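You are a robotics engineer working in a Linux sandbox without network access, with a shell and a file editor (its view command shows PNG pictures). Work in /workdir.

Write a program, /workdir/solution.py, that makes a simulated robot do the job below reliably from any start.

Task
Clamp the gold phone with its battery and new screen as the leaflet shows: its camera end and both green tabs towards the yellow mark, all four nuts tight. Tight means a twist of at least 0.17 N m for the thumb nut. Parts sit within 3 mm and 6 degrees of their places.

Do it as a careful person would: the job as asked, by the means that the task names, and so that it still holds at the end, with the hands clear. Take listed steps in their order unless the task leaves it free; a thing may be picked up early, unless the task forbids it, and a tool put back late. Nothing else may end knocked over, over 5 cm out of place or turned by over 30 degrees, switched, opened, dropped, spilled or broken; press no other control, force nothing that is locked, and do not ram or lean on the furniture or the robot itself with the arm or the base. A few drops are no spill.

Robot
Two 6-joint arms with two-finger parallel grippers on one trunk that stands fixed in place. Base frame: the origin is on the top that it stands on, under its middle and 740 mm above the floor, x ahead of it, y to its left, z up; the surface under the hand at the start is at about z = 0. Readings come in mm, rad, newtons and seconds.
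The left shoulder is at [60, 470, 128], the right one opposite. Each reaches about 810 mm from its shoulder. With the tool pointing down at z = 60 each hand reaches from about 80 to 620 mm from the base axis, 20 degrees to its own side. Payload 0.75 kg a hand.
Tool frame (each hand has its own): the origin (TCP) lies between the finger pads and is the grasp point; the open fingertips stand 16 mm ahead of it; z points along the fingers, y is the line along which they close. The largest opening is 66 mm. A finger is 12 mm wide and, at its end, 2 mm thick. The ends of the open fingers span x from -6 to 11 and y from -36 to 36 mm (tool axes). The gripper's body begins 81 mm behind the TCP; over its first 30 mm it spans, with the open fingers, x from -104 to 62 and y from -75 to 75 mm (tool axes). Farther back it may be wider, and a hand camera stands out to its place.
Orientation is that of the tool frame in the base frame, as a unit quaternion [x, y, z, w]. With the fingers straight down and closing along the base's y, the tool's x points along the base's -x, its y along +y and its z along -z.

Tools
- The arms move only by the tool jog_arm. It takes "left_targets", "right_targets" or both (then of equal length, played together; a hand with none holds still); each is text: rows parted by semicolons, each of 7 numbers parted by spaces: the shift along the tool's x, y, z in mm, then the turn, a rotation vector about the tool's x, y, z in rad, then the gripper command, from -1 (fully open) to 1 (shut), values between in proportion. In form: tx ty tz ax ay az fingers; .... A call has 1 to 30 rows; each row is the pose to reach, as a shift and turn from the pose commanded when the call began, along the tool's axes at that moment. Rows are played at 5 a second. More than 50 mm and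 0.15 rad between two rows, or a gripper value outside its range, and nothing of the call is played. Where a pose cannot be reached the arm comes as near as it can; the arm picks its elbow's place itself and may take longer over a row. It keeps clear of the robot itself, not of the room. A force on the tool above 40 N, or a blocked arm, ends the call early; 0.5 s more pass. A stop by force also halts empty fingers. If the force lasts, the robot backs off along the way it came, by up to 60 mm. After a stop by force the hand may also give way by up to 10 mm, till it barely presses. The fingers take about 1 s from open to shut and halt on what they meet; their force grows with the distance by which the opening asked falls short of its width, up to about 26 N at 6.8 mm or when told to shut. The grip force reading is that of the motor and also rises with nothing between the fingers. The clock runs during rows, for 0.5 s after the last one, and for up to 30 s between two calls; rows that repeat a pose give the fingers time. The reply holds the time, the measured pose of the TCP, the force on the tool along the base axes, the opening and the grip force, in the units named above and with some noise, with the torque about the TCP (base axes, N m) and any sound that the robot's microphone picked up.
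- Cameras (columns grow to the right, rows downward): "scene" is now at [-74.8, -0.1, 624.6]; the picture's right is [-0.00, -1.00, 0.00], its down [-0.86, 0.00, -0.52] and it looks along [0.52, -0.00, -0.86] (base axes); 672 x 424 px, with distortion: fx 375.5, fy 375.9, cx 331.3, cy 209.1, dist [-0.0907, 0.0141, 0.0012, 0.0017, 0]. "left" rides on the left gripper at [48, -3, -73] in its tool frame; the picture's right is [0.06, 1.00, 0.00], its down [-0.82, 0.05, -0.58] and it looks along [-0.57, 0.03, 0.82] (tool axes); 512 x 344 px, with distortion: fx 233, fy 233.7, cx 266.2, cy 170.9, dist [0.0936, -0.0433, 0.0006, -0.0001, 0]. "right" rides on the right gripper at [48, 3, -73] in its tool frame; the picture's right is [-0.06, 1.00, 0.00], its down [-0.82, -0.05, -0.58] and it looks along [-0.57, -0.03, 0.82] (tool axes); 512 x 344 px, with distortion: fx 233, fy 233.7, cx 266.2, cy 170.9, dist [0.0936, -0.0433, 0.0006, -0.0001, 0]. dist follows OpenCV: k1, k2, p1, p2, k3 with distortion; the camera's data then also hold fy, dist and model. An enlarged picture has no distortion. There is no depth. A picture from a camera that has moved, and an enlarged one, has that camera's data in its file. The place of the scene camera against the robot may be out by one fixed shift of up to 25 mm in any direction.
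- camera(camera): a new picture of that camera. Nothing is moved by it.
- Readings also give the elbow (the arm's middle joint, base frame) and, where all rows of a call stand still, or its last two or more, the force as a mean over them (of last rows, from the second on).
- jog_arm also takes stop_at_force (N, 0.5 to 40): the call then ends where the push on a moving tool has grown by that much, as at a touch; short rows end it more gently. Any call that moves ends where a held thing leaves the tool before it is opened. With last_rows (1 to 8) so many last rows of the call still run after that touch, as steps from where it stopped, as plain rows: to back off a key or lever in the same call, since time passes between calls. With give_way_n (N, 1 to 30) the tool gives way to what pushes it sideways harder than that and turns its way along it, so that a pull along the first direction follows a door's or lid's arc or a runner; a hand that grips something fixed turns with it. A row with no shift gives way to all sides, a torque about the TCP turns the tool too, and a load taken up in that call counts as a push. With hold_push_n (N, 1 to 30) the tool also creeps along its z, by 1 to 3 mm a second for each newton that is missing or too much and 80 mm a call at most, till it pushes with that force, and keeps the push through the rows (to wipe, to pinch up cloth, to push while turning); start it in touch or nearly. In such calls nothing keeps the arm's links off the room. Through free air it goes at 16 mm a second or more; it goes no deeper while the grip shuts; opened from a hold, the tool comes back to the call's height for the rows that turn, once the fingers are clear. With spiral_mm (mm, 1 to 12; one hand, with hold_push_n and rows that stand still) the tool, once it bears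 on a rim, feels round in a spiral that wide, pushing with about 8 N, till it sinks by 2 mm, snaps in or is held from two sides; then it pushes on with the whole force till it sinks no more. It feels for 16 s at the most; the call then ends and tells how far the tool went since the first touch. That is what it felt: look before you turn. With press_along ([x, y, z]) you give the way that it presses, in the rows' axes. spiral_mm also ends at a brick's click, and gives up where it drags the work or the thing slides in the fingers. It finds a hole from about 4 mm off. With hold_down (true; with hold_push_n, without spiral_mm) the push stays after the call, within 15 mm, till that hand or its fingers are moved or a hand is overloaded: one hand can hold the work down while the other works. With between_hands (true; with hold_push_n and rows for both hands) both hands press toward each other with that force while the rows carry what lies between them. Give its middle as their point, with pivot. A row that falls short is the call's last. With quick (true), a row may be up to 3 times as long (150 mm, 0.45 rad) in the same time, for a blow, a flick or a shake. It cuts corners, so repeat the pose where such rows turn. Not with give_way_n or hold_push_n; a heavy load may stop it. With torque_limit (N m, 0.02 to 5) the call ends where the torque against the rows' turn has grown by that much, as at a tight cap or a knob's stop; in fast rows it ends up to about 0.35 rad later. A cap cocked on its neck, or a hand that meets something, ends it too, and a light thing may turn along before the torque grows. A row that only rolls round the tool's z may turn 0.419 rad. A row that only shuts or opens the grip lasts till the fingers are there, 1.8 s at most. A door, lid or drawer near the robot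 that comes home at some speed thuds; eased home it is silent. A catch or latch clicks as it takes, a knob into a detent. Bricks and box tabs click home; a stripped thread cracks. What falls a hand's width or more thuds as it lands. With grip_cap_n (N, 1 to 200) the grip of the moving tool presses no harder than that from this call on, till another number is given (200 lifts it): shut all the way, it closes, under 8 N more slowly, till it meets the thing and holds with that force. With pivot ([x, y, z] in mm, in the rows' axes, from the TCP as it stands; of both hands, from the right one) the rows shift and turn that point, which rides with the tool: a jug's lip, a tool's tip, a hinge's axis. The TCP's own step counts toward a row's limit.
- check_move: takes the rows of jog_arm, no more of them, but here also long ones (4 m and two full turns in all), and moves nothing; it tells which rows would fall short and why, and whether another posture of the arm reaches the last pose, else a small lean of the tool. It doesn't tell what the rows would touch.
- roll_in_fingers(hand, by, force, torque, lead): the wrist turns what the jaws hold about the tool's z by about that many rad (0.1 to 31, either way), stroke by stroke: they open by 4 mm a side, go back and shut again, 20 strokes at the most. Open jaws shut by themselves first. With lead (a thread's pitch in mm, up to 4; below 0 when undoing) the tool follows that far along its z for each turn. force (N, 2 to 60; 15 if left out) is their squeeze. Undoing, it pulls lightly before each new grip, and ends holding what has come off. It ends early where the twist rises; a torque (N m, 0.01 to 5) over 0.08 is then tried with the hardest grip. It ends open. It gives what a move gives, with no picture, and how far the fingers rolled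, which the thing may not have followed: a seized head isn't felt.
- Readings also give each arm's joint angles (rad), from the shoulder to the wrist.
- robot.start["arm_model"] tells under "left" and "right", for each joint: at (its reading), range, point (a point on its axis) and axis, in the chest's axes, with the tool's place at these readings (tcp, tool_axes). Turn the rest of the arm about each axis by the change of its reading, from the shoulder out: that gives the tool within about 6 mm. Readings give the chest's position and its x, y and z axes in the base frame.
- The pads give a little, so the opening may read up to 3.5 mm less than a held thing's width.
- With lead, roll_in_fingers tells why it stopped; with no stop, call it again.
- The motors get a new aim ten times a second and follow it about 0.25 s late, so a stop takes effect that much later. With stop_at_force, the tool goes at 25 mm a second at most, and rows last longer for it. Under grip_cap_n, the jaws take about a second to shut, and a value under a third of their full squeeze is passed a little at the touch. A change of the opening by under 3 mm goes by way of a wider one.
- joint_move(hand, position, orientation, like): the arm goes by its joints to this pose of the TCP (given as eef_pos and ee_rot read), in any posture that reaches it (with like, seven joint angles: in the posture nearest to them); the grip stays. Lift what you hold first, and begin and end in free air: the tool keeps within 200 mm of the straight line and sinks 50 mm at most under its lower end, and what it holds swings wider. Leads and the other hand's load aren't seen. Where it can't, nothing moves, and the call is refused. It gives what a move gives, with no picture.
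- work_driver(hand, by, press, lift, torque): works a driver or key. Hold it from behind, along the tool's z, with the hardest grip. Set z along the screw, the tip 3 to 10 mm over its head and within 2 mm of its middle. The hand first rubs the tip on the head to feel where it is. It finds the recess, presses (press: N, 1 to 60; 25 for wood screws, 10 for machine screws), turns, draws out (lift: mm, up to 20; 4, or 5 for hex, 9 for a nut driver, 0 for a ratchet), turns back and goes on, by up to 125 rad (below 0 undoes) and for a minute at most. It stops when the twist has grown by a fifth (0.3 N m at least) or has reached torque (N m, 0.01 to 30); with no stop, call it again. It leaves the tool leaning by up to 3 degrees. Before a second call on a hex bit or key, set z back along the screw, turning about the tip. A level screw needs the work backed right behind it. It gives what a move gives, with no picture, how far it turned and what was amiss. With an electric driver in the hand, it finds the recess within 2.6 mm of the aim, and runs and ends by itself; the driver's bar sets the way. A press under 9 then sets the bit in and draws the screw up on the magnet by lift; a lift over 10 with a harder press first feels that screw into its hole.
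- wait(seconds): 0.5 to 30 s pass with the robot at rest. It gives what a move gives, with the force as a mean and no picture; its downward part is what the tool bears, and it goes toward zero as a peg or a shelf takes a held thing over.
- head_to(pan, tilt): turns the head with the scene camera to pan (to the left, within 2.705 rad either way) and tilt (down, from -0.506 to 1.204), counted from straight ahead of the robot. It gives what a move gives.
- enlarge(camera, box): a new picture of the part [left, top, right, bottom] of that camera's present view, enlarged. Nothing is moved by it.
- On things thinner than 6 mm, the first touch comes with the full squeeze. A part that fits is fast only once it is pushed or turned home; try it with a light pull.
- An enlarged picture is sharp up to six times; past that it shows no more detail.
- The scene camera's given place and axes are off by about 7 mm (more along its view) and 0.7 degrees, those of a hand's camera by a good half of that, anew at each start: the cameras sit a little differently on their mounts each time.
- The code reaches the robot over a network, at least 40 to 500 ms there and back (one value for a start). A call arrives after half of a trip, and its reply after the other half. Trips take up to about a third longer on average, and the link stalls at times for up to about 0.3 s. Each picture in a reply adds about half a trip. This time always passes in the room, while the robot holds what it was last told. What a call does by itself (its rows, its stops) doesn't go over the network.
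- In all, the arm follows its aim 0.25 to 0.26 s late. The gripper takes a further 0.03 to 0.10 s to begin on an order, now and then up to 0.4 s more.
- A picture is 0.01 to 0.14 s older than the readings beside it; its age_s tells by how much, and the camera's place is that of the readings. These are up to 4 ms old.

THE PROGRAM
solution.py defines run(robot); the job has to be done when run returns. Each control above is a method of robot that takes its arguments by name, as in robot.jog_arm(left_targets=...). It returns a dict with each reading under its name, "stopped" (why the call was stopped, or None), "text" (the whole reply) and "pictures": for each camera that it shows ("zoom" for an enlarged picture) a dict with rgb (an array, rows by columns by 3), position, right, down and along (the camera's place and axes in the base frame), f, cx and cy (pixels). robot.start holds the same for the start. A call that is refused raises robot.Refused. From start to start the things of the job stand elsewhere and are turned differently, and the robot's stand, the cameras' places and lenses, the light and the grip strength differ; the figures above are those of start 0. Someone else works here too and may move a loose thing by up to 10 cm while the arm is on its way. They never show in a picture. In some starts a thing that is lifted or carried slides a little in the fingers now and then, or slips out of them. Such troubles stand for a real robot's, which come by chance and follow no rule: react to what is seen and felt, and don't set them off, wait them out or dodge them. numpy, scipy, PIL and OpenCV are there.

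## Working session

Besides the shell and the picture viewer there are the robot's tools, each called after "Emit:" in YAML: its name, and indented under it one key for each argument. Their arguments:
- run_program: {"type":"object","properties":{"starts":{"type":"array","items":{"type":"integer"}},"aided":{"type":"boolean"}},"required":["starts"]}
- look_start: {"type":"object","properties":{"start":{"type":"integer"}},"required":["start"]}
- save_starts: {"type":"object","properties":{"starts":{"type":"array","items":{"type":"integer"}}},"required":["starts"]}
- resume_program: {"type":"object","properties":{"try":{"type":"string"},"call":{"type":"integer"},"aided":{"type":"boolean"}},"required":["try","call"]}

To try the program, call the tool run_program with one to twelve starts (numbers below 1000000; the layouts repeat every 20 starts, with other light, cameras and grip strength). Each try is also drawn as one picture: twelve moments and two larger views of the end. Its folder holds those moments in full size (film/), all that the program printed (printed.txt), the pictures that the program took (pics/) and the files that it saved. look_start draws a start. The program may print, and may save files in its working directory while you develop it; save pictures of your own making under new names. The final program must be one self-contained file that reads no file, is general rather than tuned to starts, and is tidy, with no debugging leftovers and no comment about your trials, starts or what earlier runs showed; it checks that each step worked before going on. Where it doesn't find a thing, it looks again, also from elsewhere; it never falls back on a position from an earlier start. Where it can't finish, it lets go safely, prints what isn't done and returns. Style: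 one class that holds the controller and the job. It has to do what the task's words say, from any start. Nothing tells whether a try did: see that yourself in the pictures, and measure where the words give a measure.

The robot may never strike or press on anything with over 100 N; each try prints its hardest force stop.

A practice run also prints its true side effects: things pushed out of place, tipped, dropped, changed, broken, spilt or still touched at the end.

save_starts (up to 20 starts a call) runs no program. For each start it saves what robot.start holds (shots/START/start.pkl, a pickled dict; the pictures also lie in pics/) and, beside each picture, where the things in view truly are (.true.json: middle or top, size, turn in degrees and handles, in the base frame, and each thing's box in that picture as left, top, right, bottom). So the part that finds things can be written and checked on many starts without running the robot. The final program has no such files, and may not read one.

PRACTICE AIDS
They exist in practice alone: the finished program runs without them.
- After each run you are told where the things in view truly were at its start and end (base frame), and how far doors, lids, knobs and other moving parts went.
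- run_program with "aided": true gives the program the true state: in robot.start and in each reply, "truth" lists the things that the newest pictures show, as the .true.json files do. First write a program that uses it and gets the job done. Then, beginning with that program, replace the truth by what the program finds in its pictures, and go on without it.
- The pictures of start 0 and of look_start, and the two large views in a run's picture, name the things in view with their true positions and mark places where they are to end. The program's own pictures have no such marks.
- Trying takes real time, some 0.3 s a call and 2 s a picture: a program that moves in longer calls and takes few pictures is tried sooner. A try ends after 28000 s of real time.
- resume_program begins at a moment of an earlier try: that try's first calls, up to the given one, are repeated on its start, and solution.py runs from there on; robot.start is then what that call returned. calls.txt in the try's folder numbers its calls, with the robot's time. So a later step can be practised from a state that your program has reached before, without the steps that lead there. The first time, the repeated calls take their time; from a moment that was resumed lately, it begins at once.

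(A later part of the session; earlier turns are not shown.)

Emit:
run_program:
  starts: [5,6,7,9,10,11,13,15,16,17,18,19]
  aided: true

```text
start 5: the program ran to its end; ended at 1784 s after 819 calls; force stops 0; side effects: cl nut2 is still touched; picture: runs/021_start5/film.png
truly, at the start (base frame, mm): corner stop middle [181.0, 117.0, 14.0], turned 108.0 degrees; corner stop middle [187.0, 54.0, 14.0], turned 62.0 degrees; corner stop middle [112.0, -13.0, 14.0], turned 15.0 degrees; corner stop middle [274.0, -328.0, 22.0], turned -170.0 degrees; silicone mat middle [277.0, 411.0, 19.0], turned -90.0 degrees; blue battery middle [372.0, 256.0, 18.0], turned -90.0 degrees; gold phone body middle [277.0, 256.0, 20.0], turned -90.0 degrees; new screen middle [467.0, 256.0, 18.0], turned -90.0 degrees; foam pad middle [372.0, 411.0, 20.0], turned -90.0 degrees; pressure plate middle [493.0, 475.0, 26.0], turned 91.0 degrees; cross bar middle [434.0, -375.0, 10.0], turned -108.0 degrees; cross bar middle [467.0, -239.0, 13.0], turned 143.0 degrees; buffer ring middle [446.0, -163.0, 13.0], turned 174.0 degrees; buffer ring middle [258.0, 6.0, 13.0], turned 94.0 degrees; buffer ring middle [432.0, -93.0, 13.0], turned -106.0 degrees; buffer ring middle [193.0, -151.0, 5.0], turned -151.0 degrees
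truly, at the end (base frame, mm): corner stop middle [400.0, 113.0, 34.0], turned 0.0 degrees; corner stop middle [400.0, -10.0, 34.0], turned -90.0 degrees; corner stop middle [343.0, 113.0, 34.0], turned 90.0 degrees; corner stop middle [343.0, -10.0, 34.0], turned 180.0 degrees; silicone mat middle [371.0, 52.0, 22.0], turned -90.0 degrees; gold phone body middle [371.0, 51.0, 29.0], turned -90.0 degrees; new screen middle [372.0, 51.0, 34.0], turned -90.0 degrees; foam pad middle [372.0, 52.0, 40.0], turned -90.0 degrees; pressure plate middle [372.0, 51.0, 58.0], turned 90.0 degrees; cross bar middle [371.0, 22.0, 58.0], turned 0.0 degrees; cross bar middle [372.0, 82.0, 58.0], turned 0.0 degrees; buffer ring middle [320.0, 21.0, 68.0], turned 118.0 degrees; buffer ring middle [320.0, 83.0, 68.0], turned -92.0 degrees; buffer ring middle [423.0, 82.0, 68.0], turned -110.0 degrees; thumb nut middle [424.0, 82.0, 79.0], turned 94.0 degrees; thumb nut middle [320.0, 22.0, 79.0], turned -40.0 degrees
Trying again: stopped in row 2 (left hand): the held thing left the tool; the commanded pose is now the measured one.
Trying again: the buffer ring can't be made out in its seat.
The phone is clamped and all four nuts are tight.
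CRASH ~~~^^^^^^^^^^^^^^^^^^^^^^^^^^^^^^^^^^^^^^^^^^^^^^^^^^^^^^^^^^^^^^^^
  File "solution.py", line 892, in glide
    self.lead(hand, path, rest)
    ~~~~~~~~~^^^^^^^^^^^^^^^^^^
  File "solution.py", line 871, in lead
    raise Setback("a pose is out of reach")
<run_path>.Setback: a pose is out of reach

start 6: the program ran to its end; ended at 2166 s after 893 calls; force stops 0; side effects: none; picture: runs/021_start6/film.png
truly, at the start (base frame, mm): corner stop middle [167.0, -29.0, 14.0], turned 94.0 degrees; corner stop middle [183.0, -219.0, 14.0], turned 86.0 degrees; corner stop middle [541.0, -182.0, 14.0], turned -118.0 degrees; corner stop middle [430.0, -288.0, 22.0], turned 70.0 degrees; silicone mat middle [277.0, 411.0, 19.0], turned -90.0 degrees; blue battery middle [372.0, 256.0, 18.0], turned -90.0 degrees; gold phone body middle [277.0, 256.0, 20.0], turned -90.0 degrees; new screen middle [467.0, 256.0, 18.0], turned -90.0 degrees; foam pad middle [372.0, 411.0, 20.0], turned -90.0 degrees; pressure plate middle [546.0, 449.0, 18.0], turned -87.0 degrees; cross bar middle [407.0, -157.0, 13.0], turned 23.0 degrees; cross bar middle [492.0, -194.0, 13.0], turned -90.0 degrees; buffer ring middle [273.0, -330.0, 13.0], turned 79.0 degrees; buffer ring middle [237.0, 90.0, 13.0], turned 73.0 degrees; buffer ring middle [485.0, -63.0, 13.0], turned -169.0 degrees; buffer ring middle [314.0, -79.0, 13.0], turned -153.0 degrees
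truly, at the end (base frame, mm): corner stop middle [401.0, -10.0, 34.0], turned -90.0 degrees; corner stop middle [401.0, 112.0, 34.0], turned 0.0 degrees; corner stop middle [344.0, 112.0, 34.0], turned 90.0 degrees; corner stop middle [344.0, -10.0, 34.0], turned 180.0 degrees; silicone mat middle [373.0, 51.0, 22.0], turned -90.0 degrees; gold phone body middle [373.0, 50.0, 29.0], turned -90.0 degrees; new screen middle [372.0, 51.0, 34.0], turned -90.0 degrees; foam pad middle [373.0, 52.0, 40.0], turned -90.0 degrees; pressure plate middle [372.0, 51.0, 58.0], turned -90.0 degrees; cross bar middle [373.0, 22.0, 58.0], turned 180.0 degrees; cross bar middle [373.0, 82.0, 58.0], turned -180.0 degrees; buffer ring middle [424.0, 20.0, 68.0], turned 51.0 degrees; buffer ring middle [424.0, 81.0, 68.0], turned -141.0 degrees; thumb nut middle [320.0, 21.0, 79.0], turned -140.0 degrees; thumb nut middle [424.0, 21.0, 79.0], turned -33.0 degrees; thumb nut middle [320.0, 81.0, 79.0], turned 152.0 degrees
Trying again: the cross bar does not sit as it should.
The phone is clamped and all four nuts are tight.
CRASH ~~~^^^^^^^^^^^^^^^^^^^^^^^^^^^^^^^^^^^^^^^^^^^^^^^^^^^^^^^^^^^^^^^^
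  File "solution.py", line 892, in glide
    self.lead(hand, path, rest)
    ~~~~~~~~~^^^^^^^^^^^^^^^^^^
  File "solution.py", line 871, in lead
    raise Setback("a pose is out of reach")
<run_path>.Setback: a pose is out of reach

start 7: the program ran to its end; ended at 1209 s after 629 calls; force stops 1, the hardest at 41 N; side effects: none; picture: runs/021_start7/film.png
truly, at the start (base frame, mm): corner stop middle [372.0, -388.0, 14.0], turned 144.0 degrees; corner stop middle [318.0, -78.0, 22.0], turned -177.0 degrees; corner stop middle [272.0, 92.0, 22.0], turned -94.0 degrees; silicone mat middle [277.0, 411.0, 19.0], turned -90.0 degrees; blue battery middle [372.0, 256.0, 18.0], turned -90.0 degrees; gold phone body middle [277.0, 256.0, 20.0], turned -90.0 degrees; new screen middle [467.0, 256.0, 18.0], turned -90.0 degrees; foam pad middle [372.0, 411.0, 20.0], turned -90.0 degrees; pressure plate middle [520.0, 389.0, 22.0], turned 102.0 degrees; cross bar middle [245.0, -108.0, 13.0], turned -116.0 degrees; cross bar middle [486.0, -123.0, 13.0], turned 86.0 degrees; buffer ring middle [212.0, 170.0, 5.0], turned -117.0 degrees; buffer ring middle [469.0, 71.0, 13.0], turned 176.0 degrees; buffer ring middle [563.0, -198.0, 5.0], turned -164.0 degrees; thumb nut middle [244.0, 11.0, 15.0], turned -3.0 degrees; thumb nut middle [443.0, -102.0, 15.0], turned -118.0 degrees
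truly, at the end (base frame, mm): corner stop middle [344.0, 111.0, 34.0], turned 90.0 degrees; corner stop middle [401.0, -11.0, 34.0], turned -90.0 degrees; corner stop middle [401.0, 111.0, 34.0], turned 0.0 degrees; corner stop middle [344.0, -11.0, 34.0], turned -180.0 degrees; silicone mat middle [373.0, 50.0, 22.0], turned -90.0 degrees; gold phone body middle [372.0, 50.0, 29.0], turned -90.0 degrees; new screen middle [372.0, 50.0, 34.0], turned -91.0 degrees; foam pad middle [373.0, 50.0, 40.0], turned -90.0 degrees; pressure plate middle [373.0, 49.0, 58.0], turned 90.0 degrees; cross bar middle [372.0, 19.0, 58.0], turned 180.0 degrees; cross bar middle [372.0, 80.0, 58.0], turned 0.0 degrees; buffer ring middle [320.0, 20.0, 68.0], turned -167.0 degrees; buffer ring middle [320.0, -392.0, 5.0], turned 37.0 degrees; buffer ring middle [419.0, 42.0, 25.0], turned -67.0 degrees; buffer ring middle [563.0, -198.0, 5.0], turned -164.0 degrees; thumb nut middle [244.0, 11.0, 15.0], turned -3.0 degrees
Trying again: the buffer ring does not go in.
Trying again: the buffer ring can't be made out in its seat.
Trying again: no buffer ring is found within reach.
Trying again: no buffer ring is found within reach.
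Trying again: no buffer ring is found within reach.
Trying again: no buffer ring is found within reach.
Trying again: no buffer ring is found within reach.
Trying again: no buffer ring is found within reach.
Trying again: no buffer ring is found within reach.
Trying again: no buffer ring is found within reach.
Trying again: no buffer ring is found within reach.
Trying again: no buffer ring is found within reach.
Trying again: no buffer ring is found within reach.
Trying again: no buffer ring is found within reach.
Giving up: the buffer ring could not be put on.
Not done: put on a buffer ring, put on a buffer ring, put on a buffer ring, put on a thumb nut, put on a thumb nut, put on a thumb nut, put on a thumb nut, tighten a thumb nut, tighten a thumb nut, tighten a thumb nut, tighten a thumb nut.

start 9: the program ran to its end; ended at 2003 s after 870 calls; force stops 0; side effects: none; picture: runs/021_start9/film.png
truly, at the start (base frame, mm): corner stop middle [488.0, 2.0, 22.0], turned -137.0 degrees; corner stop middle [536.0, -382.0, 14.0], turned 65.0 degrees; corner stop middle [233.0, -23.0, 22.0], turned 69.0 degrees; corner stop middle [150.0, -9.0, 14.0], turned 172.0 degrees; silicone mat middle [277.0, 411.0, 19.0], turned -90.0 degrees; blue battery middle [372.0, 256.0, 18.0], turned -90.0 degrees; gold phone body middle [277.0, 256.0, 20.0], turned -90.0 degrees; new screen middle [467.0, 256.0, 18.0], turned -90.0 degrees; foam pad middle [372.0, 411.0, 20.0], turned -90.0 degrees; pressure plate middle [494.0, 400.0, 28.0], turned 16.0 degrees; cross bar middle [266.0, -372.0, 10.0], turned -91.0 degrees; cross bar middle [622.0, -254.0, 5.0], turned 131.0 degrees; buffer ring middle [480.0, -47.0, 13.0], turned 88.0 degrees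; buffer ring middle [255.0, 122.0, 13.0], turned 60.0 degrees; buffer ring middle [219.0, -303.0, 9.0], turned 82.0 degrees; buffer ring middle [120.0, -143.0, 5.0], turned 71.0 degrees
truly, at the end (base frame, mm): corner stop middle [345.0, 113.0, 34.0], turned 90.0 degrees; corner stop middle [401.0, 113.0, 34.0], turned 0.0 degrees; corner stop middle [402.0, -9.0, 34.0], turned -90.0 degrees; corner stop middle [345.0, -9.0, 34.0], turned -180.0 degrees; silicone mat middle [372.0, 52.0, 22.0], turned -90.0 degrees; gold phone body middle [372.0, 52.0, 29.0], turned -90.0 degrees; new screen middle [374.0, 52.0, 34.0], turned -90.0 degrees; foam pad middle [373.0, 51.0, 40.0], turned -90.0 degrees; pressure plate middle [374.0, 51.0, 58.0], turned -90.0 degrees; cross bar middle [374.0, 22.0, 58.0], turned 0.0 degrees; cross bar middle [373.0, 82.0, 58.0], turned 1.0 degrees; buffer ring middle [420.0, 60.0, 25.0], turned -84.0 degrees; buffer ring middle [322.0, 22.0, 68.0], turned 60.0 degrees; buffer ring middle [219.0, -302.0, 9.0], turned 61.0 degrees; buffer ring middle [426.0, 22.0, 68.0], turned 113.0 degrees; thumb nut middle [168.0, -316.0, 7.0], turned -67.0 degrees
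Trying again: the buffer ring does not go in.
Trying again: the buffer ring can't be made out in its seat.
Trying again: no buffer ring is found within reach.
Trying again: no buffer ring is found within reach.
Trying again: no buffer ring is found within reach.
Trying again: no buffer ring is found within reach.
Trying again: no buffer ring is found within reach.
Trying again: no buffer ring is found within reach.
Trying again: no buffer ring is found within reach.
Trying again: no buffer ring is found within reach.
Trying again: no buffer ring is found within reach.
Trying again: the buffer ring is not where it was.
Trying again: the buffer ring is not where it was.
Trying again: the buffer ring is not where it was.
Trying again: no buffer ring is found within reach.
Trying again: the buffer ring is not where it was.
Trying again: no buffer ring is found within reach.
Giving up: the buffer ring could not be put on.
Not done: put on a buffer ring, put on a buffer ring, put on a thumb nut, put on a thumb nut, put on a thumb nut, put on a thumb nut, tighten a thumb nut, tighten a thumb nut, tighten a thumb nut, tighten a thumb nut.

start 10: the program ran to its end; ended at 1707 s after 810 calls; force stops 0; side effects: none; picture: runs/021_start10/film.png
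truly, at the start (base frame, mm): corner stop middle [240.0, -49.0, 22.0], turned -140.0 degrees; corner stop middle [428.0, -326.0, 22.0], turned 33.0 degrees; corner stop middle [119.0, -317.0, 14.0], turned -119.0 degrees; corner stop middle [477.0, -392.0, 14.0], turned -52.0 degrees; silicone mat middle [277.0, 411.0, 19.0], turned -90.0 degrees; blue battery middle [372.0, 256.0, 18.0], turned -90.0 degrees; gold phone body middle [277.0, 256.0, 20.0], turned -90.0 degrees; new screen middle [467.0, 256.0, 18.0], turned -90.0 degrees; foam pad middle [372.0, 411.0, 20.0], turned -90.0 degrees; pressure plate middle [552.0, 392.0, 19.0], turned 23.0 degrees; cross bar middle [442.0, -194.0, 13.0], turned -90.0 degrees; cross bar middle [540.0, -235.0, 11.0], turned -174.0 degrees; buffer ring middle [325.0, -221.0, 13.0], turned 142.0 degrees; buffer ring middle [186.0, -167.0, 5.0], turned 144.0 degrees; buffer ring middle [219.0, -363.0, 5.0], turned -55.0 degrees; buffer ring middle [337.0, -123.0, 13.0], turned 137.0 degrees
truly, at the end (base frame, mm): corner stop middle [344.0, -10.0, 34.0], turned 180.0 degrees; corner stop middle [400.0, -11.0, 34.0], turned -90.0 degrees; corner stop middle [344.0, 112.0, 34.0], turned 90.0 degrees; corner stop middle [401.0, 112.0, 34.0], turned 0.0 degrees; silicone mat middle [372.0, 51.0, 22.0], turned -90.0 degrees; gold phone body middle [373.0, 51.0, 29.0], turned -90.0 degrees; foam pad middle [372.0, 51.0, 40.0], turned -90.0 degrees; pressure plate middle [372.0, 51.0, 58.0], turned -90.0 degrees; cross bar middle [373.0, 81.0, 58.0], turned 0.0 degrees; cross bar middle [373.0, 21.0, 58.0], turned 180.0 degrees; buffer ring middle [321.0, 81.0, 68.0], turned -177.0 degrees; buffer ring middle [425.0, 80.0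, 68.0], turned -164.0 degrees; buffer ring middle [425.0, 21.0, 68.0], turned 138.0 degrees; thumb nut middle [424.0, 21.0, 79.0], turned 98.0 degrees; thumb nut middle [320.0, 21.0, 79.0], turned -133.0 degrees; thumb nut middle [320.0, 81.0, 79.0], turned -39.0 degrees
Trying again: the corner stop is not where it was.
The phone is clamped and all four nuts are tight.

start 11: the program ran to its end; ended at 2603 s after 1159 calls; force stops 0; side effects: none; picture: runs/021_start11/film.png
truly, at the start (base frame, mm): corner stop middle [190.0, 172.0, 14.0], turned -65.0 degrees; corner stop middle [365.0, -317.0, 22.0], turned 27.0 degrees; corner stop middle [489.0, -121.0, 22.0], turned -53.0 degrees; corner stop middle [65.0, -251.0, 14.0], turned -3.0 degrees; silicone mat middle [277.0, 411.0, 19.0], turned -90.0 degrees; blue battery middle [372.0, 256.0, 18.0], turned -90.0 degrees; gold phone body middle [277.0, 256.0, 20.0], turned -90.0 degrees; new screen middle [467.0, 256.0, 18.0], turned -90.0 degrees; foam pad middle [372.0, 411.0, 20.0], turned -90.0 degrees; pressure plate middle [550.0, 403.0, 19.0], turned 27.0 degrees; cross bar middle [442.0, -194.0, 13.0], turned -90.0 degrees; cross bar middle [501.0, -251.0, 13.0], turned -100.0 degrees; buffer ring middle [312.0, -377.0, 5.0], turned 130.0 degrees; buffer ring middle [312.0, -208.0, 13.0], turned 39.0 degrees; buffer ring middle [606.0, -196.0, 5.0], turned 32.0 degrees; buffer ring middle [94.0, -13.0, 5.0], turned -68.0 degrees
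truly, at the end (base frame, mm): corner stop middle [401.0, 112.0, 34.0], turned 0.0 degrees; corner stop middle [344.0, -11.0, 34.0], turned 179.0 degrees; corner stop middle [344.0, 112.0, 34.0], turned 89.0 degrees; corner stop middle [400.0, -11.0, 34.0], turned -90.0 degrees; silicone mat middle [372.0, 51.0, 22.0], turned -90.0 degrees; gold phone body middle [373.0, 50.0, 29.0], turned -90.0 degrees; new screen middle [373.0, 51.0, 34.0], turned -90.0 degrees; foam pad middle [372.0, 50.0, 40.0], turned -90.0 degrees; pressure plate middle [373.0, 50.0, 58.0], turned -90.0 degrees; cross bar middle [373.0, 20.0, 58.0], turned -1.0 degrees; cross bar middle [373.0, 81.0, 58.0], turned -180.0 degrees; buffer ring middle [320.0, 21.0, 68.0], turned 35.0 degrees; buffer ring middle [424.0, 81.0, 68.0], turned 97.0 degrees; buffer ring middle [321.0, 80.0, 68.0], turned 66.0 degrees; buffer ring middle [424.0, 20.0, 68.0], turned 79.0 degrees; thumb nut middle [71.0, -66.0, 7.0], turned -34.0 degrees
Trying again: the thumb nut is not where it was.
Trying again: the thumb nut is not where it was.
Trying again: the thumb nut is not where it was.
Trying again: the thumb nut is not where it was.
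Trying again: the thumb nut is not where it was.
Trying again: the thumb nut is not where it was.
Trying again: the thumb nut is not where it was.
Trying again: no thumb nut is found within reach.
Trying again: the thumb nut is not where it was.
Trying again: the thumb nut is not where it was.
Trying again: no thumb nut is found within reach.
Trying again: the thumb nut is not where it was.
Trying again: the thumb nut is not where it was.
Trying again: the thumb nut is not where it was.
Trying again: the thumb nut is not where it was.
Trying again: the thumb nut is not where it was.
Trying again: the thumb nut is not where it was.
Trying again: the thumb nut is not where it was.
Trying again: the thumb nut is not where it was.
CAP

start 13: the program ran to its end; ended at 1772 s after 879 calls; force stops 0; side effects: none; picture: runs/021_start13/film.png
truly, at the start (base frame, mm): corner stop middle [473.0, -77.0, 22.0], turned 176.0 degrees; corner stop middle [369.0, -224.0, 22.0], turned -169.0 degrees; corner stop middle [295.0, -99.0, 22.0], turned 76.0 degrees; corner stop middle [77.0, -253.0, 14.0], turned 51.0 degrees; silicone mat middle [277.0, 411.0, 19.0], turned -90.0 degrees; blue battery middle [372.0, 256.0, 18.0], turned -90.0 degrees; gold phone body middle [277.0, 256.0, 20.0], turned -90.0 degrees; new screen middle [467.0, 256.0, 18.0], turned -90.0 degrees; foam pad middle [372.0, 411.0, 20.0], turned -90.0 degrees; pressure plate middle [502.0, 464.0, 26.0], turned -164.0 degrees; cross bar middle [262.0, -356.0, 11.0], turned -112.0 degrees; cross bar middle [492.0, -194.0, 13.0], turned -90.0 degrees; buffer ring middle [190.0, 91.0, 5.0], turned -93.0 degrees; buffer ring middle [562.0, -229.0, 5.0], turned -69.0 degrees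; buffer ring middle [147.0, -163.0, 5.0], turned -133.0 degrees; buffer ring middle [472.0, -323.0, 13.0], turned -108.0 degrees
truly, at the end (base frame, mm): corner stop middle [401.0, 112.0, 34.0], turned 0.0 degrees; corner stop middle [344.0, -10.0, 34.0], turned 180.0 degrees; corner stop middle [400.0, -10.0, 34.0], turned -90.0 degrees; corner stop middle [344.0, 112.0, 34.0], turned 90.0 degrees; silicone mat middle [372.0, 51.0, 22.0], turned -90.0 degrees; gold phone body middle [372.0, 51.0, 29.0], turned -90.0 degrees; foam pad middle [372.0, 52.0, 40.0], turned -90.0 degrees; pressure plate middle [373.0, 51.0, 58.0], turned 90.0 degrees; cross bar middle [372.0, 22.0, 58.0], turned 0.0 degrees; cross bar middle [372.0, 81.0, 58.0], turned -180.0 degrees; buffer ring middle [320.0, 22.0, 68.0], turned -82.0 degrees; buffer ring middle [321.0, 81.0, 68.0], turned -113.0 degrees; buffer ring middle [425.0, 81.0, 68.0], turned -10.0 degrees; thumb nut middle [320.0, 81.0, 79.0], turned 57.0 degrees; thumb nut middle [424.0, 81.0, 79.0], turned 178.0 degrees; thumb nut middle [320.0, 21.0, 79.0], turned -52.0 degrees
Trying again: the thumb nut is not where it was.
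The phone is clamped and all four nuts are tight.

start 15: the program ran to its end; ended at 1496 s after 738 calls; force stops 0; side effects: none; picture: runs/021_start15/film.png
truly, at the start (base frame, mm): corner stop middle [346.0, -122.0, 22.0], turned 134.0 degrees; corner stop middle [188.0, -4.0, 14.0], turned 103.0 degrees; corner stop middle [557.0, -280.0, 14.0], turned 112.0 degrees; corner stop middle [496.0, -426.0, 14.0], turned 60.0 degrees; silicone mat middle [277.0, 411.0, 19.0], turned -90.0 degrees; blue battery middle [372.0, 256.0, 18.0], turned -90.0 degrees; gold phone body middle [277.0, 256.0, 20.0], turned -90.0 degrees; new screen middle [467.0, 256.0, 18.0], turned -90.0 degrees; foam pad middle [372.0, 411.0, 20.0], turned -90.0 degrees; pressure plate middle [544.0, 374.0, 22.0], turned 13.0 degrees; cross bar middle [465.0, -233.0, 13.0], turned -47.0 degrees; cross bar middle [440.0, -332.0, 13.0], turned 6.0 degrees; buffer ring middle [255.0, -20.0, 13.0], turned 148.0 degrees; buffer ring middle [433.0, -145.0, 13.0], turned -139.0 degrees; buffer ring middle [477.0, -68.0, 13.0], turned -117.0 degrees; buffer ring middle [341.0, -332.0, 13.0], turned -32.0 degrees
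truly, at the end (base frame, mm): corner stop middle [344.0, 113.0, 34.0], turned 90.0 degrees; corner stop middle [400.0, -10.0, 34.0], turned -91.0 degrees; corner stop middle [343.0, -10.0, 34.0], turned -180.0 degrees; corner stop middle [400.0, 112.0, 34.0], turned -1.0 degrees; silicone mat middle [371.0, 52.0, 22.0], turned -90.0 degrees; gold phone body middle [371.0, 52.0, 29.0], turned -90.0 degrees; new screen middle [372.0, 51.0, 34.0], turned -90.0 degrees; foam pad middle [372.0, 51.0, 40.0], turned -90.0 degrees; pressure plate middle [372.0, 51.0, 58.0], turned -90.0 degrees; cross bar middle [373.0, 81.0, 58.0], turned -180.0 degrees; cross bar middle [372.0, 21.0, 58.0], turned 0.0 degrees; buffer ring middle [423.0, 20.0, 68.0], turned -125.0 degrees; buffer ring middle [424.0, 81.0, 68.0], turned -71.0 degrees; buffer ring middle [319.0, 81.0, 68.0], turned 36.0 degrees; thumb nut middle [320.0, 81.0, 79.0], turned 96.0 degrees; thumb nut middle [424.0, 21.0, 79.0], turned -34.0 degrees
The phone is clamped and all four nuts are tight.

start 16: the program ran to its end; ended at 2640 s after 1200 calls; force stops 0; side effects: none; picture: runs/021_start16/film.png
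truly, at the start (base frame, mm): corner stop middle [488.0, 50.0, 22.0], turned -145.0 degrees; corner stop middle [463.0, -288.0, 22.0], turned 174.0 degrees; corner stop middle [185.0, -217.0, 14.0], turned 158.0 degrees; corner stop middle [598.0, -222.0, 14.0], turned 67.0 degrees; silicone mat middle [277.0, 411.0, 19.0], turned -90.0 degrees; blue battery middle [372.0, 256.0, 18.0], turned -90.0 degrees; gold phone body middle [277.0, 256.0, 20.0], turned -90.0 degrees; new screen middle [467.0, 255.0, 18.0], turned -86.0 degrees; foam pad middle [372.0, 411.0, 20.0], turned -90.0 degrees; pressure plate middle [555.0, 321.0, 19.0], turned -177.0 degrees; cross bar middle [331.0, -156.0, 13.0], turned -96.0 degrees; cross bar middle [433.0, -168.0, 13.0], turned -167.0 degrees; buffer ring middle [106.0, -281.0, 5.0], turned -41.0 degrees; buffer ring middle [546.0, -198.0, 5.0], turned 51.0 degrees; buffer ring middle [194.0, -365.0, 5.0], turned 113.0 degrees; buffer ring middle [337.0, -336.0, 13.0], turned -54.0 degrees
truly, at the end (base frame, mm): corner stop middle [400.0, 111.0, 34.0], turned 0.0 degrees; corner stop middle [401.0, -11.0, 34.0], turned -90.0 degrees; corner stop middle [344.0, -11.0, 34.0], turned 180.0 degrees; corner stop middle [344.0, 111.0, 34.0], turned 90.0 degrees; silicone mat middle [372.0, 50.0, 22.0], turned -90.0 degrees; gold phone body middle [372.0, 50.0, 29.0], turned -90.0 degrees; new screen middle [372.0, 50.0, 34.0], turned -90.0 degrees; foam pad middle [372.0, 51.0, 40.0], turned -89.0 degrees; pressure plate middle [373.0, 50.0, 58.0], turned -90.0 degrees; cross bar middle [373.0, 21.0, 58.0], turned -180.0 degrees; cross bar middle [372.0, 81.0, 58.0], turned 180.0 degrees; buffer ring middle [320.0, 20.0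, 68.0], turned 82.0 degrees; buffer ring middle [321.0, 81.0, 68.0], turned 61.0 degrees; buffer ring middle [424.0, 21.0, 68.0], turned -67.0 degrees; thumb nut middle [320.0, 20.0, 79.0], turned -102.0 degrees; thumb nut middle [424.0, 20.0, 79.0], turned 10.0 degrees
Trying again: stopped in row 4 (right hand): the held thing left the tool; the commanded pose is now the measured one.
Trying again: stopped in row 8 (left hand): the held thing left the tool; the commanded pose is now the measured one.
CAP

start 17: the program ran to its end; ended at 1379 s after 506 calls; force stops 0; side effects: none; picture: runs/021_start17/film.png
truly, at the start (base frame, mm): corner stop middle [136.0, 192.0, 14.0], turned 107.0 degrees; corner stop middle [349.0, -164.0, 22.0], turned 58.0 degrees; corner stop middle [77.0, -48.0, 14.0], turned 149.0 degrees; corner stop middle [226.0, -161.0, 22.0], turned 81.0 degrees; silicone mat middle [227.0, 411.0, 19.0], turned -90.0 degrees; blue battery middle [322.0, 256.0, 18.0], turned -90.0 degrees; gold phone body middle [227.0, 256.0, 20.0], turned -90.0 degrees; new screen middle [417.0, 256.0, 18.0], turned -90.0 degrees; foam pad middle [322.0, 411.0, 20.0], turned -90.0 degrees; pressure plate middle [463.0, 419.0, 25.0], turned -16.0 degrees; cross bar middle [386.0, -367.0, 11.0], turned 94.0 degrees; cross bar middle [408.0, -135.0, 13.0], turned 82.0 degrees; buffer ring middle [278.0, -213.0, 13.0], turned 31.0 degrees; buffer ring middle [224.0, 17.0, 13.0], turned 101.0 degrees; buffer ring middle [348.0, -329.0, 13.0], turned 179.0 degrees; buffer ring middle [238.0, -87.0, 13.0], turned 129.0 degrees
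truly, at the end (base frame, mm): corner stop middle [350.0, 112.0, 34.0], turned 0.0 degrees; corner stop middle [350.0, -10.0, 34.0], turned -90.0 degrees; corner stop middle [295.0, 112.0, 34.0], turned 90.0 degrees; corner stop middle [294.0, -10.0, 34.0], turned 179.0 degrees; silicone mat middle [227.0, 411.0, 19.0], turned -90.0 degrees; blue battery middle [322.0, 256.0, 18.0], turned -90.0 degrees; gold phone body middle [227.0, 256.0, 20.0], turned -90.0 degrees; new screen middle [417.0, 256.0, 18.0], turned -90.0 degrees; foam pad middle [322.0, 411.0, 20.0], turned -90.0 degrees; pressure plate middle [463.0, 419.0, 25.0], turned -16.0 degrees; cross bar middle [386.0, -367.0, 11.0], turned 94.0 degrees; cross bar middle [408.0, -135.0, 13.0], turned 82.0 degrees; buffer ring middle [278.0, -213.0, 13.0], turned 31.0 degrees; buffer ring middle [224.0, 17.0, 13.0], turned 100.0 degrees; buffer ring middle [348.0, -329.0, 13.0], turned 179.0 degrees; buffer ring middle [238.0, -87.0, 13.0], turned 129.0 degrees
Trying again: the fingers do not meet the silicone mat as they should.
Trying again: the fingers do not meet the silicone mat as they should.
Trying again: the fingers do not meet the silicone mat as they should.
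Trying again: the fingers do not meet the silicone mat as they should.
Trying again: the fingers do not meet the silicone mat as they should.
Trying again: the fingers do not meet the silicone mat as they should.
Trying again: the fingers do not meet the silicone mat as they should.
Trying again: the fingers do not meet the silicone mat as they should.
Trying again: the fingers do not meet the silicone mat as they should.
Trying again: the fingers do not meet the silicone mat as they should.
Trying again: the fingers do not meet the silicone mat as they should.
Trying again: the fingers do not meet the silicone mat as they should.
Trying again: the fingers do not meet the silicone mat as they should.
Trying again: the fingers do not meet the silicone mat as they should.
Trying again: the fingers do not meet the silicone mat as they should.
Trying again: the fingers do not meet the silicone mat as they should.
Giving up: the silicone mat could not be put on.
Not done: put on a silicone mat, put on a gold phone, put on a battery, put on a new screen, put on a foam pad, put on a pressure plate, put on a cross bar, put on a cross bar, put on a buffer ring, put on a buffer ring, put on a buffer ring, put on a buffer ring, put on a thumb nut, put on a thumb nut, put on a thumb nut, put on a thumb nut, tighten a thumb nut, tighten a thumb nut, tighten a thumb nut, tighten a thumb nut.

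start 18: the program ran to its end; ended at 390 s after 217 calls; force stops 0; side effects: none; picture: runs/021_start18/film.png
truly, at the start (base frame, mm): corner stop middle [246.0, -212.0, 22.0], turned -128.0 degrees; corner stop middle [137.0, -231.0, 14.0], turned -26.0 degrees; corner stop middle [315.0, -89.0, 22.0], turned 160.0 degrees; corner stop middle [195.0, -196.0, 22.0], turned 9.0 degrees; silicone mat middle [227.0, 411.0, 19.0], turned -90.0 degrees; blue battery middle [322.0, 256.0, 18.0], turned -90.0 degrees; gold phone body middle [227.0, 256.0, 20.0], turned -90.0 degrees; new screen middle [417.0, 256.0, 18.0], turned -90.0 degrees; foam pad middle [322.0, 411.0, 20.0], turned -90.0 degrees; pressure plate middle [505.0, 395.0, 19.0], turned 21.0 degrees; cross bar middle [173.0, 44.0, 13.0], turned 27.0 degrees; cross bar middle [418.0, -251.0, 13.0], turned 98.0 degrees; buffer ring middle [217.0, -23.0, 13.0], turned -84.0 degrees; buffer ring middle [369.0, -144.0, 13.0], turned -1.0 degrees; buffer ring middle [338.0, -346.0, 9.0], turned -82.0 degrees; buffer ring middle [201.0, -347.0, 9.0], turned 35.0 degrees
truly, at the end (base frame, mm): corner stop middle [294.0, 111.0, 34.0], turned 90.0 degrees; corner stop middle [350.0, -10.0, 34.0], turned -90.0 degrees; corner stop middle [295.0, -10.0, 34.0], turned 180.0 degrees; corner stop middle [350.0, 112.0, 34.0], turned 0.0 degrees; silicone mat middle [227.0, 411.0, 19.0], turned -90.0 degrees; blue battery middle [322.0, 256.0, 18.0], turned -90.0 degrees; gold phone body middle [227.0, 256.0, 20.0], turned -90.0 degrees; new screen middle [417.0, 256.0, 18.0], turned -90.0 degrees; foam pad middle [322.0, 411.0, 20.0], turned -90.0 degrees; pressure plate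 middle [505.0, 395.0, 19.0], turned 21.0 degrees; cross bar middle [173.0, 44.0, 13.0], turned 27.0 degrees; cross bar middle [418.0, -251.0, 13.0], turned 98.0 degrees; buffer ring middle [217.0, -23.0, 13.0], turned -84.0 degrees; buffer ring middle [369.0, -144.0, 13.0], turned -1.0 degrees; buffer ring middle [338.0, -345.0, 9.0], turned -83.0 degrees; buffer ring middle [201.0, -347.0, 9.0], turned 35.0 degrees
Trying again: no silicone mat is found within reach.
Trying again: no silicone mat is found within reach.
Trying again: no silicone mat is found within reach.
Trying again: no silicone mat is found within reach.
Trying again: no silicone mat is found within reach.
Trying again: no silicone mat is found within reach.
Trying again: no silicone mat is found within reach.
Trying again: no silicone mat is found within reach.
Trying again: no silicone mat is found within reach.
Trying again: no silicone mat is found within reach.
Trying again: no silicone mat is found within reach.
Trying again: no silicone mat is found within reach.
Trying again: no silicone mat is found within reach.
Trying again: no silicone mat is found within reach.
Trying again: no silicone mat is found within reach.
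Trying again: no silicone mat is found within reach.
Giving up: the silicone mat could not be put on.
Not done: put on a silicone mat, put on a gold phone, put on a battery, put on a new screen, put on a foam pad, put on a pressure plate, put on a cross bar, put on a cross bar, put on a buffer ring, put on a buffer ring, put on a buffer ring, put on a buffer ring, put on a thumb nut, put on a thumb nut, put on a thumb nut, put on a thumb nut, tighten a thumb nut, tighten a thumb nut, tighten a thumb nut, tighten a thumb nut.

start 19: the program ran to its end; ended at 2115 s after 941 calls; force stops 0; side effects: none; picture: runs/021_start19/film.png
truly, at the start (base frame, mm): corner stop middle [284.0, -288.0, 22.0], turned -92.0 degrees; corner stop middle [238.0, -6.0, 22.0], turned -64.0 degrees; corner stop middle [472.0, -81.0, 22.0], turned 91.0 degrees; corner stop middle [367.0, -362.0, 22.0], turned -64.0 degrees; silicone mat middle [277.0, 361.0, 19.0], turned -90.0 degrees; blue battery middle [372.0, 206.0, 18.0], turned -90.0 degrees; gold phone body middle [277.0, 206.0, 20.0], turned -90.0 degrees; new screen middle [467.0, 206.0, 18.0], turned -90.0 degrees; foam pad middle [372.0, 361.0, 20.0], turned -90.0 degrees; pressure plate middle [504.0, 349.0, 26.0], turned -7.0 degrees; cross bar middle [188.0, -94.0, 10.0], turned -169.0 degrees; cross bar middle [492.0, -244.0, 13.0], turned -90.0 degrees; buffer ring middle [389.0, -241.0, 13.0], turned 87.0 degrees; buffer ring middle [377.0, -164.0, 13.0], turned -35.0 degrees; buffer ring middle [173.0, -30.0, 5.0], turned -118.0 degrees; buffer ring middle [129.0, -211.0, 5.0], turned 88.0 degrees
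truly, at the end (base frame, mm): corner stop middle [344.0, -60.0, 34.0], turned 179.0 degrees; corner stop middle [401.0, -60.0, 34.0], turned -90.0 degrees; corner stop middle [344.0, 62.0, 34.0], turned 90.0 degrees; corner stop middle [401.0, 62.0, 34.0], turned 0.0 degrees; gold phone body middle [372.0, 1.0, 29.0], turned -90.0 degrees; new screen middle [373.0, 1.0, 34.0], turned -90.0 degrees; foam pad middle [373.0, 0.0, 40.0], turned -90.0 degrees; pressure plate middle [373.0, 1.0, 58.0], turned -90.0 degrees; cross bar middle [373.0, -29.0, 58.0], turned 0.0 degrees; cross bar middle [372.0, 31.0, 58.0], turned -180.0 degrees; buffer ring middle [424.0, -28.0, 68.0], turned -9.0 degrees; buffer ring middle [321.0, 32.0, 68.0], turned -143.0 degrees; thumb nut middle [424.0, 31.0, 79.0], turned -136.0 degrees; thumb nut middle [320.0, -29.0, 79.0], turned 70.0 degrees; thumb nut middle [320.0, 31.0, 79.0], turned -30.0 degrees; thumb nut middle [424.0, -29.0, 79.0], turned -53.0 degrees
Trying again: the buffer ring does not go in.
Trying again: the buffer ring is not where it was.
The phone is clamped and all four nuts are tight.
```

```bash
cd /workdir; for s in 5 6 7 9 10 11 13 15 16 19; do ./sum.sh 21 $s | cut -c1-1500; done; grep -h LOOSEN runs/021_start*/dev.txt
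```

```text
5  S20 |60 0r:~v |79 1r:~~v |102 2l:~v |125 3l L15:~v |146 4l:~v |167 5l:~v |188 6l: <197 seat stopped in row 2 (left hand): the held thing lef> S20 |202 6l:Xv |227 7l:~v |247 8l:~v |266 9l t11 L11:Xv |290 10r L15:~v |312 11r c3 stage: |327 11l:~v |348 12l:~v |368 13r L15:~v |392 14l L15:~v s0.40 <415 seat the buffer ring can't be made out in its seat> S20 |419 15r L15:~v |438 16l:vooooooO |496 17r c2 L30:vooooooO |557 18r L15:XvooooooO |640 19r L15:XXXXXXvooooooO........-0.41 .-0.41 ........-0.37 ..........-0.5  END job Traceback (most recent call last): END 819 1784s
6  S20 |59 0r:~v |81 1r:XXXX~~v |133 2r c3 stage: |147 2l:~v |167 3r c5 L15 stage: |183 3l:XX~v |217 4l:~v |237 5l:~v |258 6l:XXXXv |304 7l:~v |325 8l:~v |345 9l t8:Xv |369 10r:~v |395 11r c3 L30: |398 11r c3 L31:X~~v <431 seat the cross bar does not sit as it should> S20 |436 12l:X~v |461 13l L15: |463 13r L15: |467 13r L15:~v |484 14l c1 L15:~v |509 15r c1 L15:~v |532 16r:vooooooO |596 17l c2 L30:vooooooO |657 18r L15:voooooooO |726 19r c2 L30:XXXXvoooooooO.-0.44 .......-0.41 .-0.41 ......-0.39  END job Traceback (most recent call last): END 893 2166s
7  S20 |60 0r:~v |77 1r:~v |97 2l:~v |119 3r c3 stage: |134 3l:~v |158 4l:X~ s0.39v |185 5l:~v |206 6l:XXXXv |247 7l:~v |265 8l:~v |283 9l t12 L12:v |301 10r L13:~v |323 11r c3 L30: |325 11r c4 L31:~v |348 12l:~v |372 13r L15: |376 13l:XX~~~XXXXXXXX~~~XX <483 insert the buffer ring does not go in> S20 |497 13l L15: |499 13l:XXX~~~v s0.33 <546 seat the buffer ring can't be made out in its seat> s0.30 S20 <553 plan no buffer ring is found within reach> S20 <560 plan no buffer ring is found within reach> S20 <567 plan no buffer ring is found within reach> S20 <574 plan no buffer ring is found within reach> S20 <581 plan no buffer ring is found within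 reach> S20 <588 plan no buffer ring is found within reach> S20 <595 plan no buffer ring is found within reach> S20 <602 plan no buffer ring is found within reach> S20 <609 plan no buffer ring is found within reach> S20 <616 plan no buffer ring is found within reach> S20 <622 plan no buffer ring is found within reach> S20 <629 plan no buffer ring is found within reach> END job END 629 1101s
9  S20 |60 0r:~v |80 1r:X~v |109 2r c3 stage: |124 2l:~v |146 3r c4 L16 stage: |166 3l:~v |189 4l:~v |211 5l:~v |231 6l:v |248 7l:~v |268 8l:~v |289 9l t12 L12:v |308 10r:~v |332 11r c5 L15 stage: |348 11l:~v |373 12l:~v |392 13l L15: |394 13r L15: |399 13r t33 L18: s0.53~~~X~~~X~~~X~~~X~~~X~~~XXXXX~~~XX <530 insert the buffer ring does not go in> S20 |541 13l L15:XXX~v |587 14r c2 L31:X~ s0.41~~ s0.54X~ s0.52~ s0.40~ s0.43v s0.13 <633 seat the buffer ring can't be made out in its seat> s0.28 S20 <646 plan no buffer ring is found within reach> S20 <659 plan no buffer ring is found within reach> S20 <672 plan no buffer ring is found within reach> S20 <685 plan no buffer ring is found within reach> S20 <698 plan no buffer ring is found within reach> S20 <711 plan no buffer ring is found within reach> S20 <724 plan no buffer ring is found within reach> S20 <737 plan no buffer ring is found within reach> S20 <750 plan no buffer ring is found within reach> S20 |778 14l c2 t52 L22: s0.29 <782 advance the buffer ring is not where it was> S20 |797 14l c5 t90 L45: s0.39 <799 advance the buffer ring is not where it was> S20 |810 14l c5 t93 L48: s0.43 <812 advance the buffer ring is not where it was> S20 <824 plan no buffer ring is found within reach> S20 |852 14l c2 t52 L23: s0.29 <856 advance the buffer ring is not where it was> S20 <868 plan no buffer ring is found within reach> END job END 870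 2002s
10  S20 |59 0r:~v |81 1r:~v |101 2r c3 stage: |115 2l: s0.00 <119 advance the corner stop is not where it was> S20 |123 2r c4 L15 stage: |135 2l:~v |156 3r c4 L15 stage: |170 3l:~v |192 4l:~v |212 5l:~v |232 6l:XXXv |269 7l:~v |289 8l:~v |309 9l:v |328 10r t10:X~v |357 11r c3 L30: |359 11r c3 L29:~v |382 12r:~~v |404 13r L15:~v |425 14l c2 L30:~v |448 15r L15:~~v |474 16r:vooooooO |535 17r c2 L30:vooooooO |598 18r L15:vooooooO |668 19r L15:XXXXXXvooooooO.........-0.41 .-0.46 ..-0.38 .-0.46  END job END 810 1707s
11  S20 |88 0r:~v |109 1r:~v |129 2l:XXX~v |168 3r c4 stage: |183 3l L15:~v |205 4l:~v |224 5l:X~~v |255 6l:v |273 7l:~v |294 8l:~v |314 9l:Xv |339 10r L15: |343 10r L15: |345 10r c1:~~~X~~v |383 11r c4 stage: |396 11l:~v |418 12r:X~v |447 13l L15: |451 13r L15: |455 13l c1 L15:~v |478 14r c2 L30:~v |502 15r c1 L15:~v |526 16l c2 t55 L25: s0.27 <530 advance the thumb nut is not where it was> S20 |545 16l: s0.07 <547 advance the thumb nut is not where it was> S20 |558 16r c18 t146 L12 stage: s0.26 <563 advance the thumb nut is not where it was> S20 |574 16r c2 t8 L24: s0.20 <579 advance the thumb nut is not where it was> S20 |594 16r c2 t62 L32: s0.37 <598 advance the thumb nut is not where it was> S20 |609 16r c2 t9 L23: s0.20 <614 advance the thumb nut is not where it was> S20 |625 16r c2 t9 L23: s0.20 <630 advance the thumb nut is not where it was> S20 <641 plan no thumb nut is found within reach> S20 |659 16r c2 t62 L32: s0.28 <663 advance the thumb nut is not where it was> S20 |678 16l: s0.03 <680 advance the thumb nut is not where it was> S20 |692 16r:vooooooO |755 17r c2 L30:voooooooO |825 18r L15:XvooooooO <897 plan no thumb nut is found within reach> S20 |924 19l c2 t53 L23: s0.30 <928 advance the thumb nut is not where it was> S20 |955 19l c2 t53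 L24: s0.34 <959 advance the thumb nut is not where it was> S20 |986 19l c2 t53 L24: s0.25 <990 advance the thumb nut is not where it was> S20 |1017 19l c2 t54 L24: s0.25 <1021 advance the thumb nut is not where it was> S20 |
13  S20 |62 0r:X~v |89 1r:~v |110 2r c3 stage: |123 2l:X~v |152 3r c3 stage: |167 3l:X~v |195 4l:~v |217 5l:~v |239 6l:v |257 7l:~v |279 8l:~v |300 9l t11 L11:Xv |322 10r L12:~v |345 11r c3 L29: |348 11r c3 L31:~v |370 12l:~v |393 13r L15: |397 13r L15:~v |415 14r c2 L30:XXXX~v |462 15r L15:~v |479 16l: s0.01 <483 advance the thumb nut is not where it was> S20 |488 16l:vooooooO |549 17l:XXXXXXXXXvooooooO |668 18r L15:XXXXXvooooooO |767 19r L15:vooooooO..-0.37 ....-0.38 .......-0.41 ........-0.38  END job END 879 1772s
15  S20 |60 0r:~v |81 1r:~v |101 2r c3 stage: |113 2l:~v |137 3l c2 L31:~v |159 4l:~v |178 5l:~v |198 6l:v |216 7l:~v |234 8l:~v |254 9l t7:v |272 10r L15:~v |295 11r c3 stage: |297 11r c3 L25: |299 11r c4 stage: |312 11l:~v |334 12l:~v |352 13r L15: |356 13r L15: |358 13r L15: |360 13r L15: |362 13r c1 L14:~v |383 14r c2 L29:~~v |405 15r c1 L15:X~v |432 16r:voooooooO |493 17l L15:voooooooO |556 18r L15:vooooooO |619 19r L15:XvooooooO.........-0.45 .-0.46 .........-0.38 .........-0.37  END job END 738 1496s
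16  S20 |87 0r:~v |108 1r:X~v |135 2l c5 L15 stage: |152 2l L15:~v |175 3r c6 L30 stage: |193 3l L15:~v |219 4l:~v |239 5l:~v |258 6l:v |277 7l:~v |299 8l:~v |317 9l L13:v |337 10r L14: <349 pick stopped in row 4 (right hand): the held thing le> s0.18 S20 |357 10r L14:~v |378 11r c3 L30: |381 11r c4 L31:~v |404 12r:~~v |426 13r L15:~~v |448 14r c2 L30:~v |467 15r L15:~v |487 16l:voooooooO |553 17l:XXXXvoooooooO |636 18l L15: <645 seat stopped in row 8 (left hand): the held thing lef> S20 |651 18l L15: |654 18r L15:vooooooO |729 19l L15:v s0.48oooooooooooooo!oooooooooooooo!oooooooooooooo!oooooooooooooo!oooooooooooooo!oooooooooooooo!oooooooooooooo! END 1200 2640s
19  S20 |61 0r:~v |82 1r:~v |101 2r c3 stage: |114 2l:~v |135 3r c3 stage: |152 3l:~v |176 4l:X~v |202 5l:~v |222 6l:Xv |247 7l:XXX~v |287 8l:X~v |314 9l t11:v |332 10r:~v |353 11r c1 L15: |356 11r c1 L14:~v |377 12r:X~v |404 13r L15: |406 13r L15:XXXXXXXXXX~~~XX <495 insert the buffer ring does not go in> S20 |505 13r L15: |507 13r L15:XXXX~v |554 14r c1 L15:~v |575 15r c1 t25 L10: s0.31 <577 advance the buffer ring is not where it was> S20 |581 15r:X~~v |610 16r:voooooooO |669 17r L15:vooooooO |732 18r L15: |736 18r L15:XvoooooooO |810 19r:XXXvooooooO.-0.42 .-0.49 .....-0.41 ......-0.47  END job END 941 2115s
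[818 1782s 47.6m] LOOSEN 0.05:0.23 0.11:0.03 0.18:0.07 0.23:0.11 0.29:0.19 0.29:0.09 0.29:0.01 0.29:0.08 0.29:-0.01 0.29:-0.02 0.29:-0.07 0.29:0.04 0.29:0.04 0.29:-0.01
    note(j,'LOOSEN',' '.join(out)); j.set_fingers(hand,NUT_OPENING); j.rise(hand)
[892 2163s 59.9m] LOOSEN 0.05:0.18 0.12:0.11 0.18:-0.08 0.23:0.14 0.29:0.3 0.34:0.45 0.35:0.17 0.35:0.12 0.35:0.13 0.35:0.17 0.35:0.1 0.35:0.09 0.35:0.11 0.35:0.07
    note(j,'LOOSEN',' '.join(out)); j.set_fingers(hand,NUT_OPENING); j.rise(hand)
```

```bash
cd /workdir && ./sum.sh 21 17 150 200 | head -40; ./sum.sh 21 18 | cut -c1-400; grep -h "^\[.*CAL" runs/021_start1[78]/dev.txt
```

```text
150 sight corner stop score 0.91 n 113 [0.9 -1.1 2.5 -0.5 -0.1 -0.1]
152 settle True 1 miss [-0.13 0.51 0.75] trim [0. 0. 0.]
153 fingers 0 gap 24.4 force 19.0
156 sight corner stop score 0.79 n 90 [-0.2 0.1 0.1 -0.1 -0. -0.1]
157 clamp [-1. 0.4 -0.1 -0. 0.1 -0.]
159 settle True 2 miss [-0.41 0.1 -0.05] trim [-0.23 -1.3 0.73]
161 sight corner stop score 0.82 n 94 [0. 0. -0. 0. -0. 0.1]
161 off [0.37 -0.84 6.1] 6.22 F [2.0, -1.2, -1.6]
162 sway miss [0.41 -0.24 1.81]
163 sight corner stop score 0.82 n 94 [-0. -0. -0.1 0. -0.2 0.1]
163 off [0.45 -0.17 0.9] 1.0 F [1.4, -1.3, 3.3]
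163 sink True
164 fingers 31 gap 31.4 force 0.0
166 sight corner stop score 0.84 n 112 [0.9 -0.3 1. -0.4 0.2 0.1]
166 PLAN 4 silicone mat left cost 0.77 at [229. 412. 17.] tilt 0 lean 0 0 seat
169 sight silicone mat score 0.94 n 85 [-2.2 1. -0.2 -0.1 0.6 0.1]
176 settle False 6 miss [-0.85 0.85 23.05] trim [6. -1.57 -6.]
177 fingers 0 gap 0.0 force 25.5
178 fingers 66.0 gap 66.0 force 0.1
180 fingers 0 gap 0.3 force 0.0
181 fingers 66.0 gap 65.7 force 0.1
183 fingers 0 gap 0.7 force 0.0
184 fingers 66.0 gap 66.0 force 0.0
184 SETBACK in pick the fingers do not meet the silicone mat as they should
188 SURVEY 20
188 PLAN 4 silicone mat left cost 0.77 at [229. 412. 17.] tilt 0 lean 0 0 seat
190 sight silicone mat score 0.93 n 84 [-2.6 0.2 -0.1 -0.2 0.5 -0.2]
197 settle False 6 miss [-8.55 2.71 32.03] trim [6. -3.41 -6.]
198 fingers 0 gap 0.3 force 0.0
199 fingers 66.0 gap 66.0 force 0.0
17 
18  S20 |64 0r:~v |85 1r:~v |105 2l c2 L31:~v |129 3r c3 stage: |146 3l:~v <170 plan no silicone mat is found within reach> S20 <175 plan no silicone mat is found within reach> S20 <178 plan no silicone mat is found within reach> S20 <181 plan no silicone mat is found within reach> S20 <184 plan no silicone mat is found within reach> S20 <187 plan no silicone mat is found within reach> S20 <190 pl
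[20 54s 1.1m] CAL left True 8 [ 0.01  0.63 -0.72 -0.8   1.08 -2.82] [ 1.1 -3.3  2.3 -0.1 -0.2 -0.1] [323.03  52.45   0.44]
[36 103s 2.1m] CAL right True 16 [-1.92 -0.07 -0.24  5.08  0.58  5.15] [ 2.2  4.5 -3.7  0.2  0.2  0.4] [323.7   53.02   0.58]
[20 46s 1.1m] CAL left True 8 [-0.   -0.35  0.2   0.55  1.84  0.92] [ 1.6  1.1 -3.6 -0.3 -0.2 -0.2] [313.03  50.42   0.53]
[36 90s 2.1m] CAL right True 16 [-0.39 -0.49  0.26  2.12  0.6   1.42] [-3.5  0.2  0.5 -0.3  0.4  0. ] [317.05  53.43   1.03]
```

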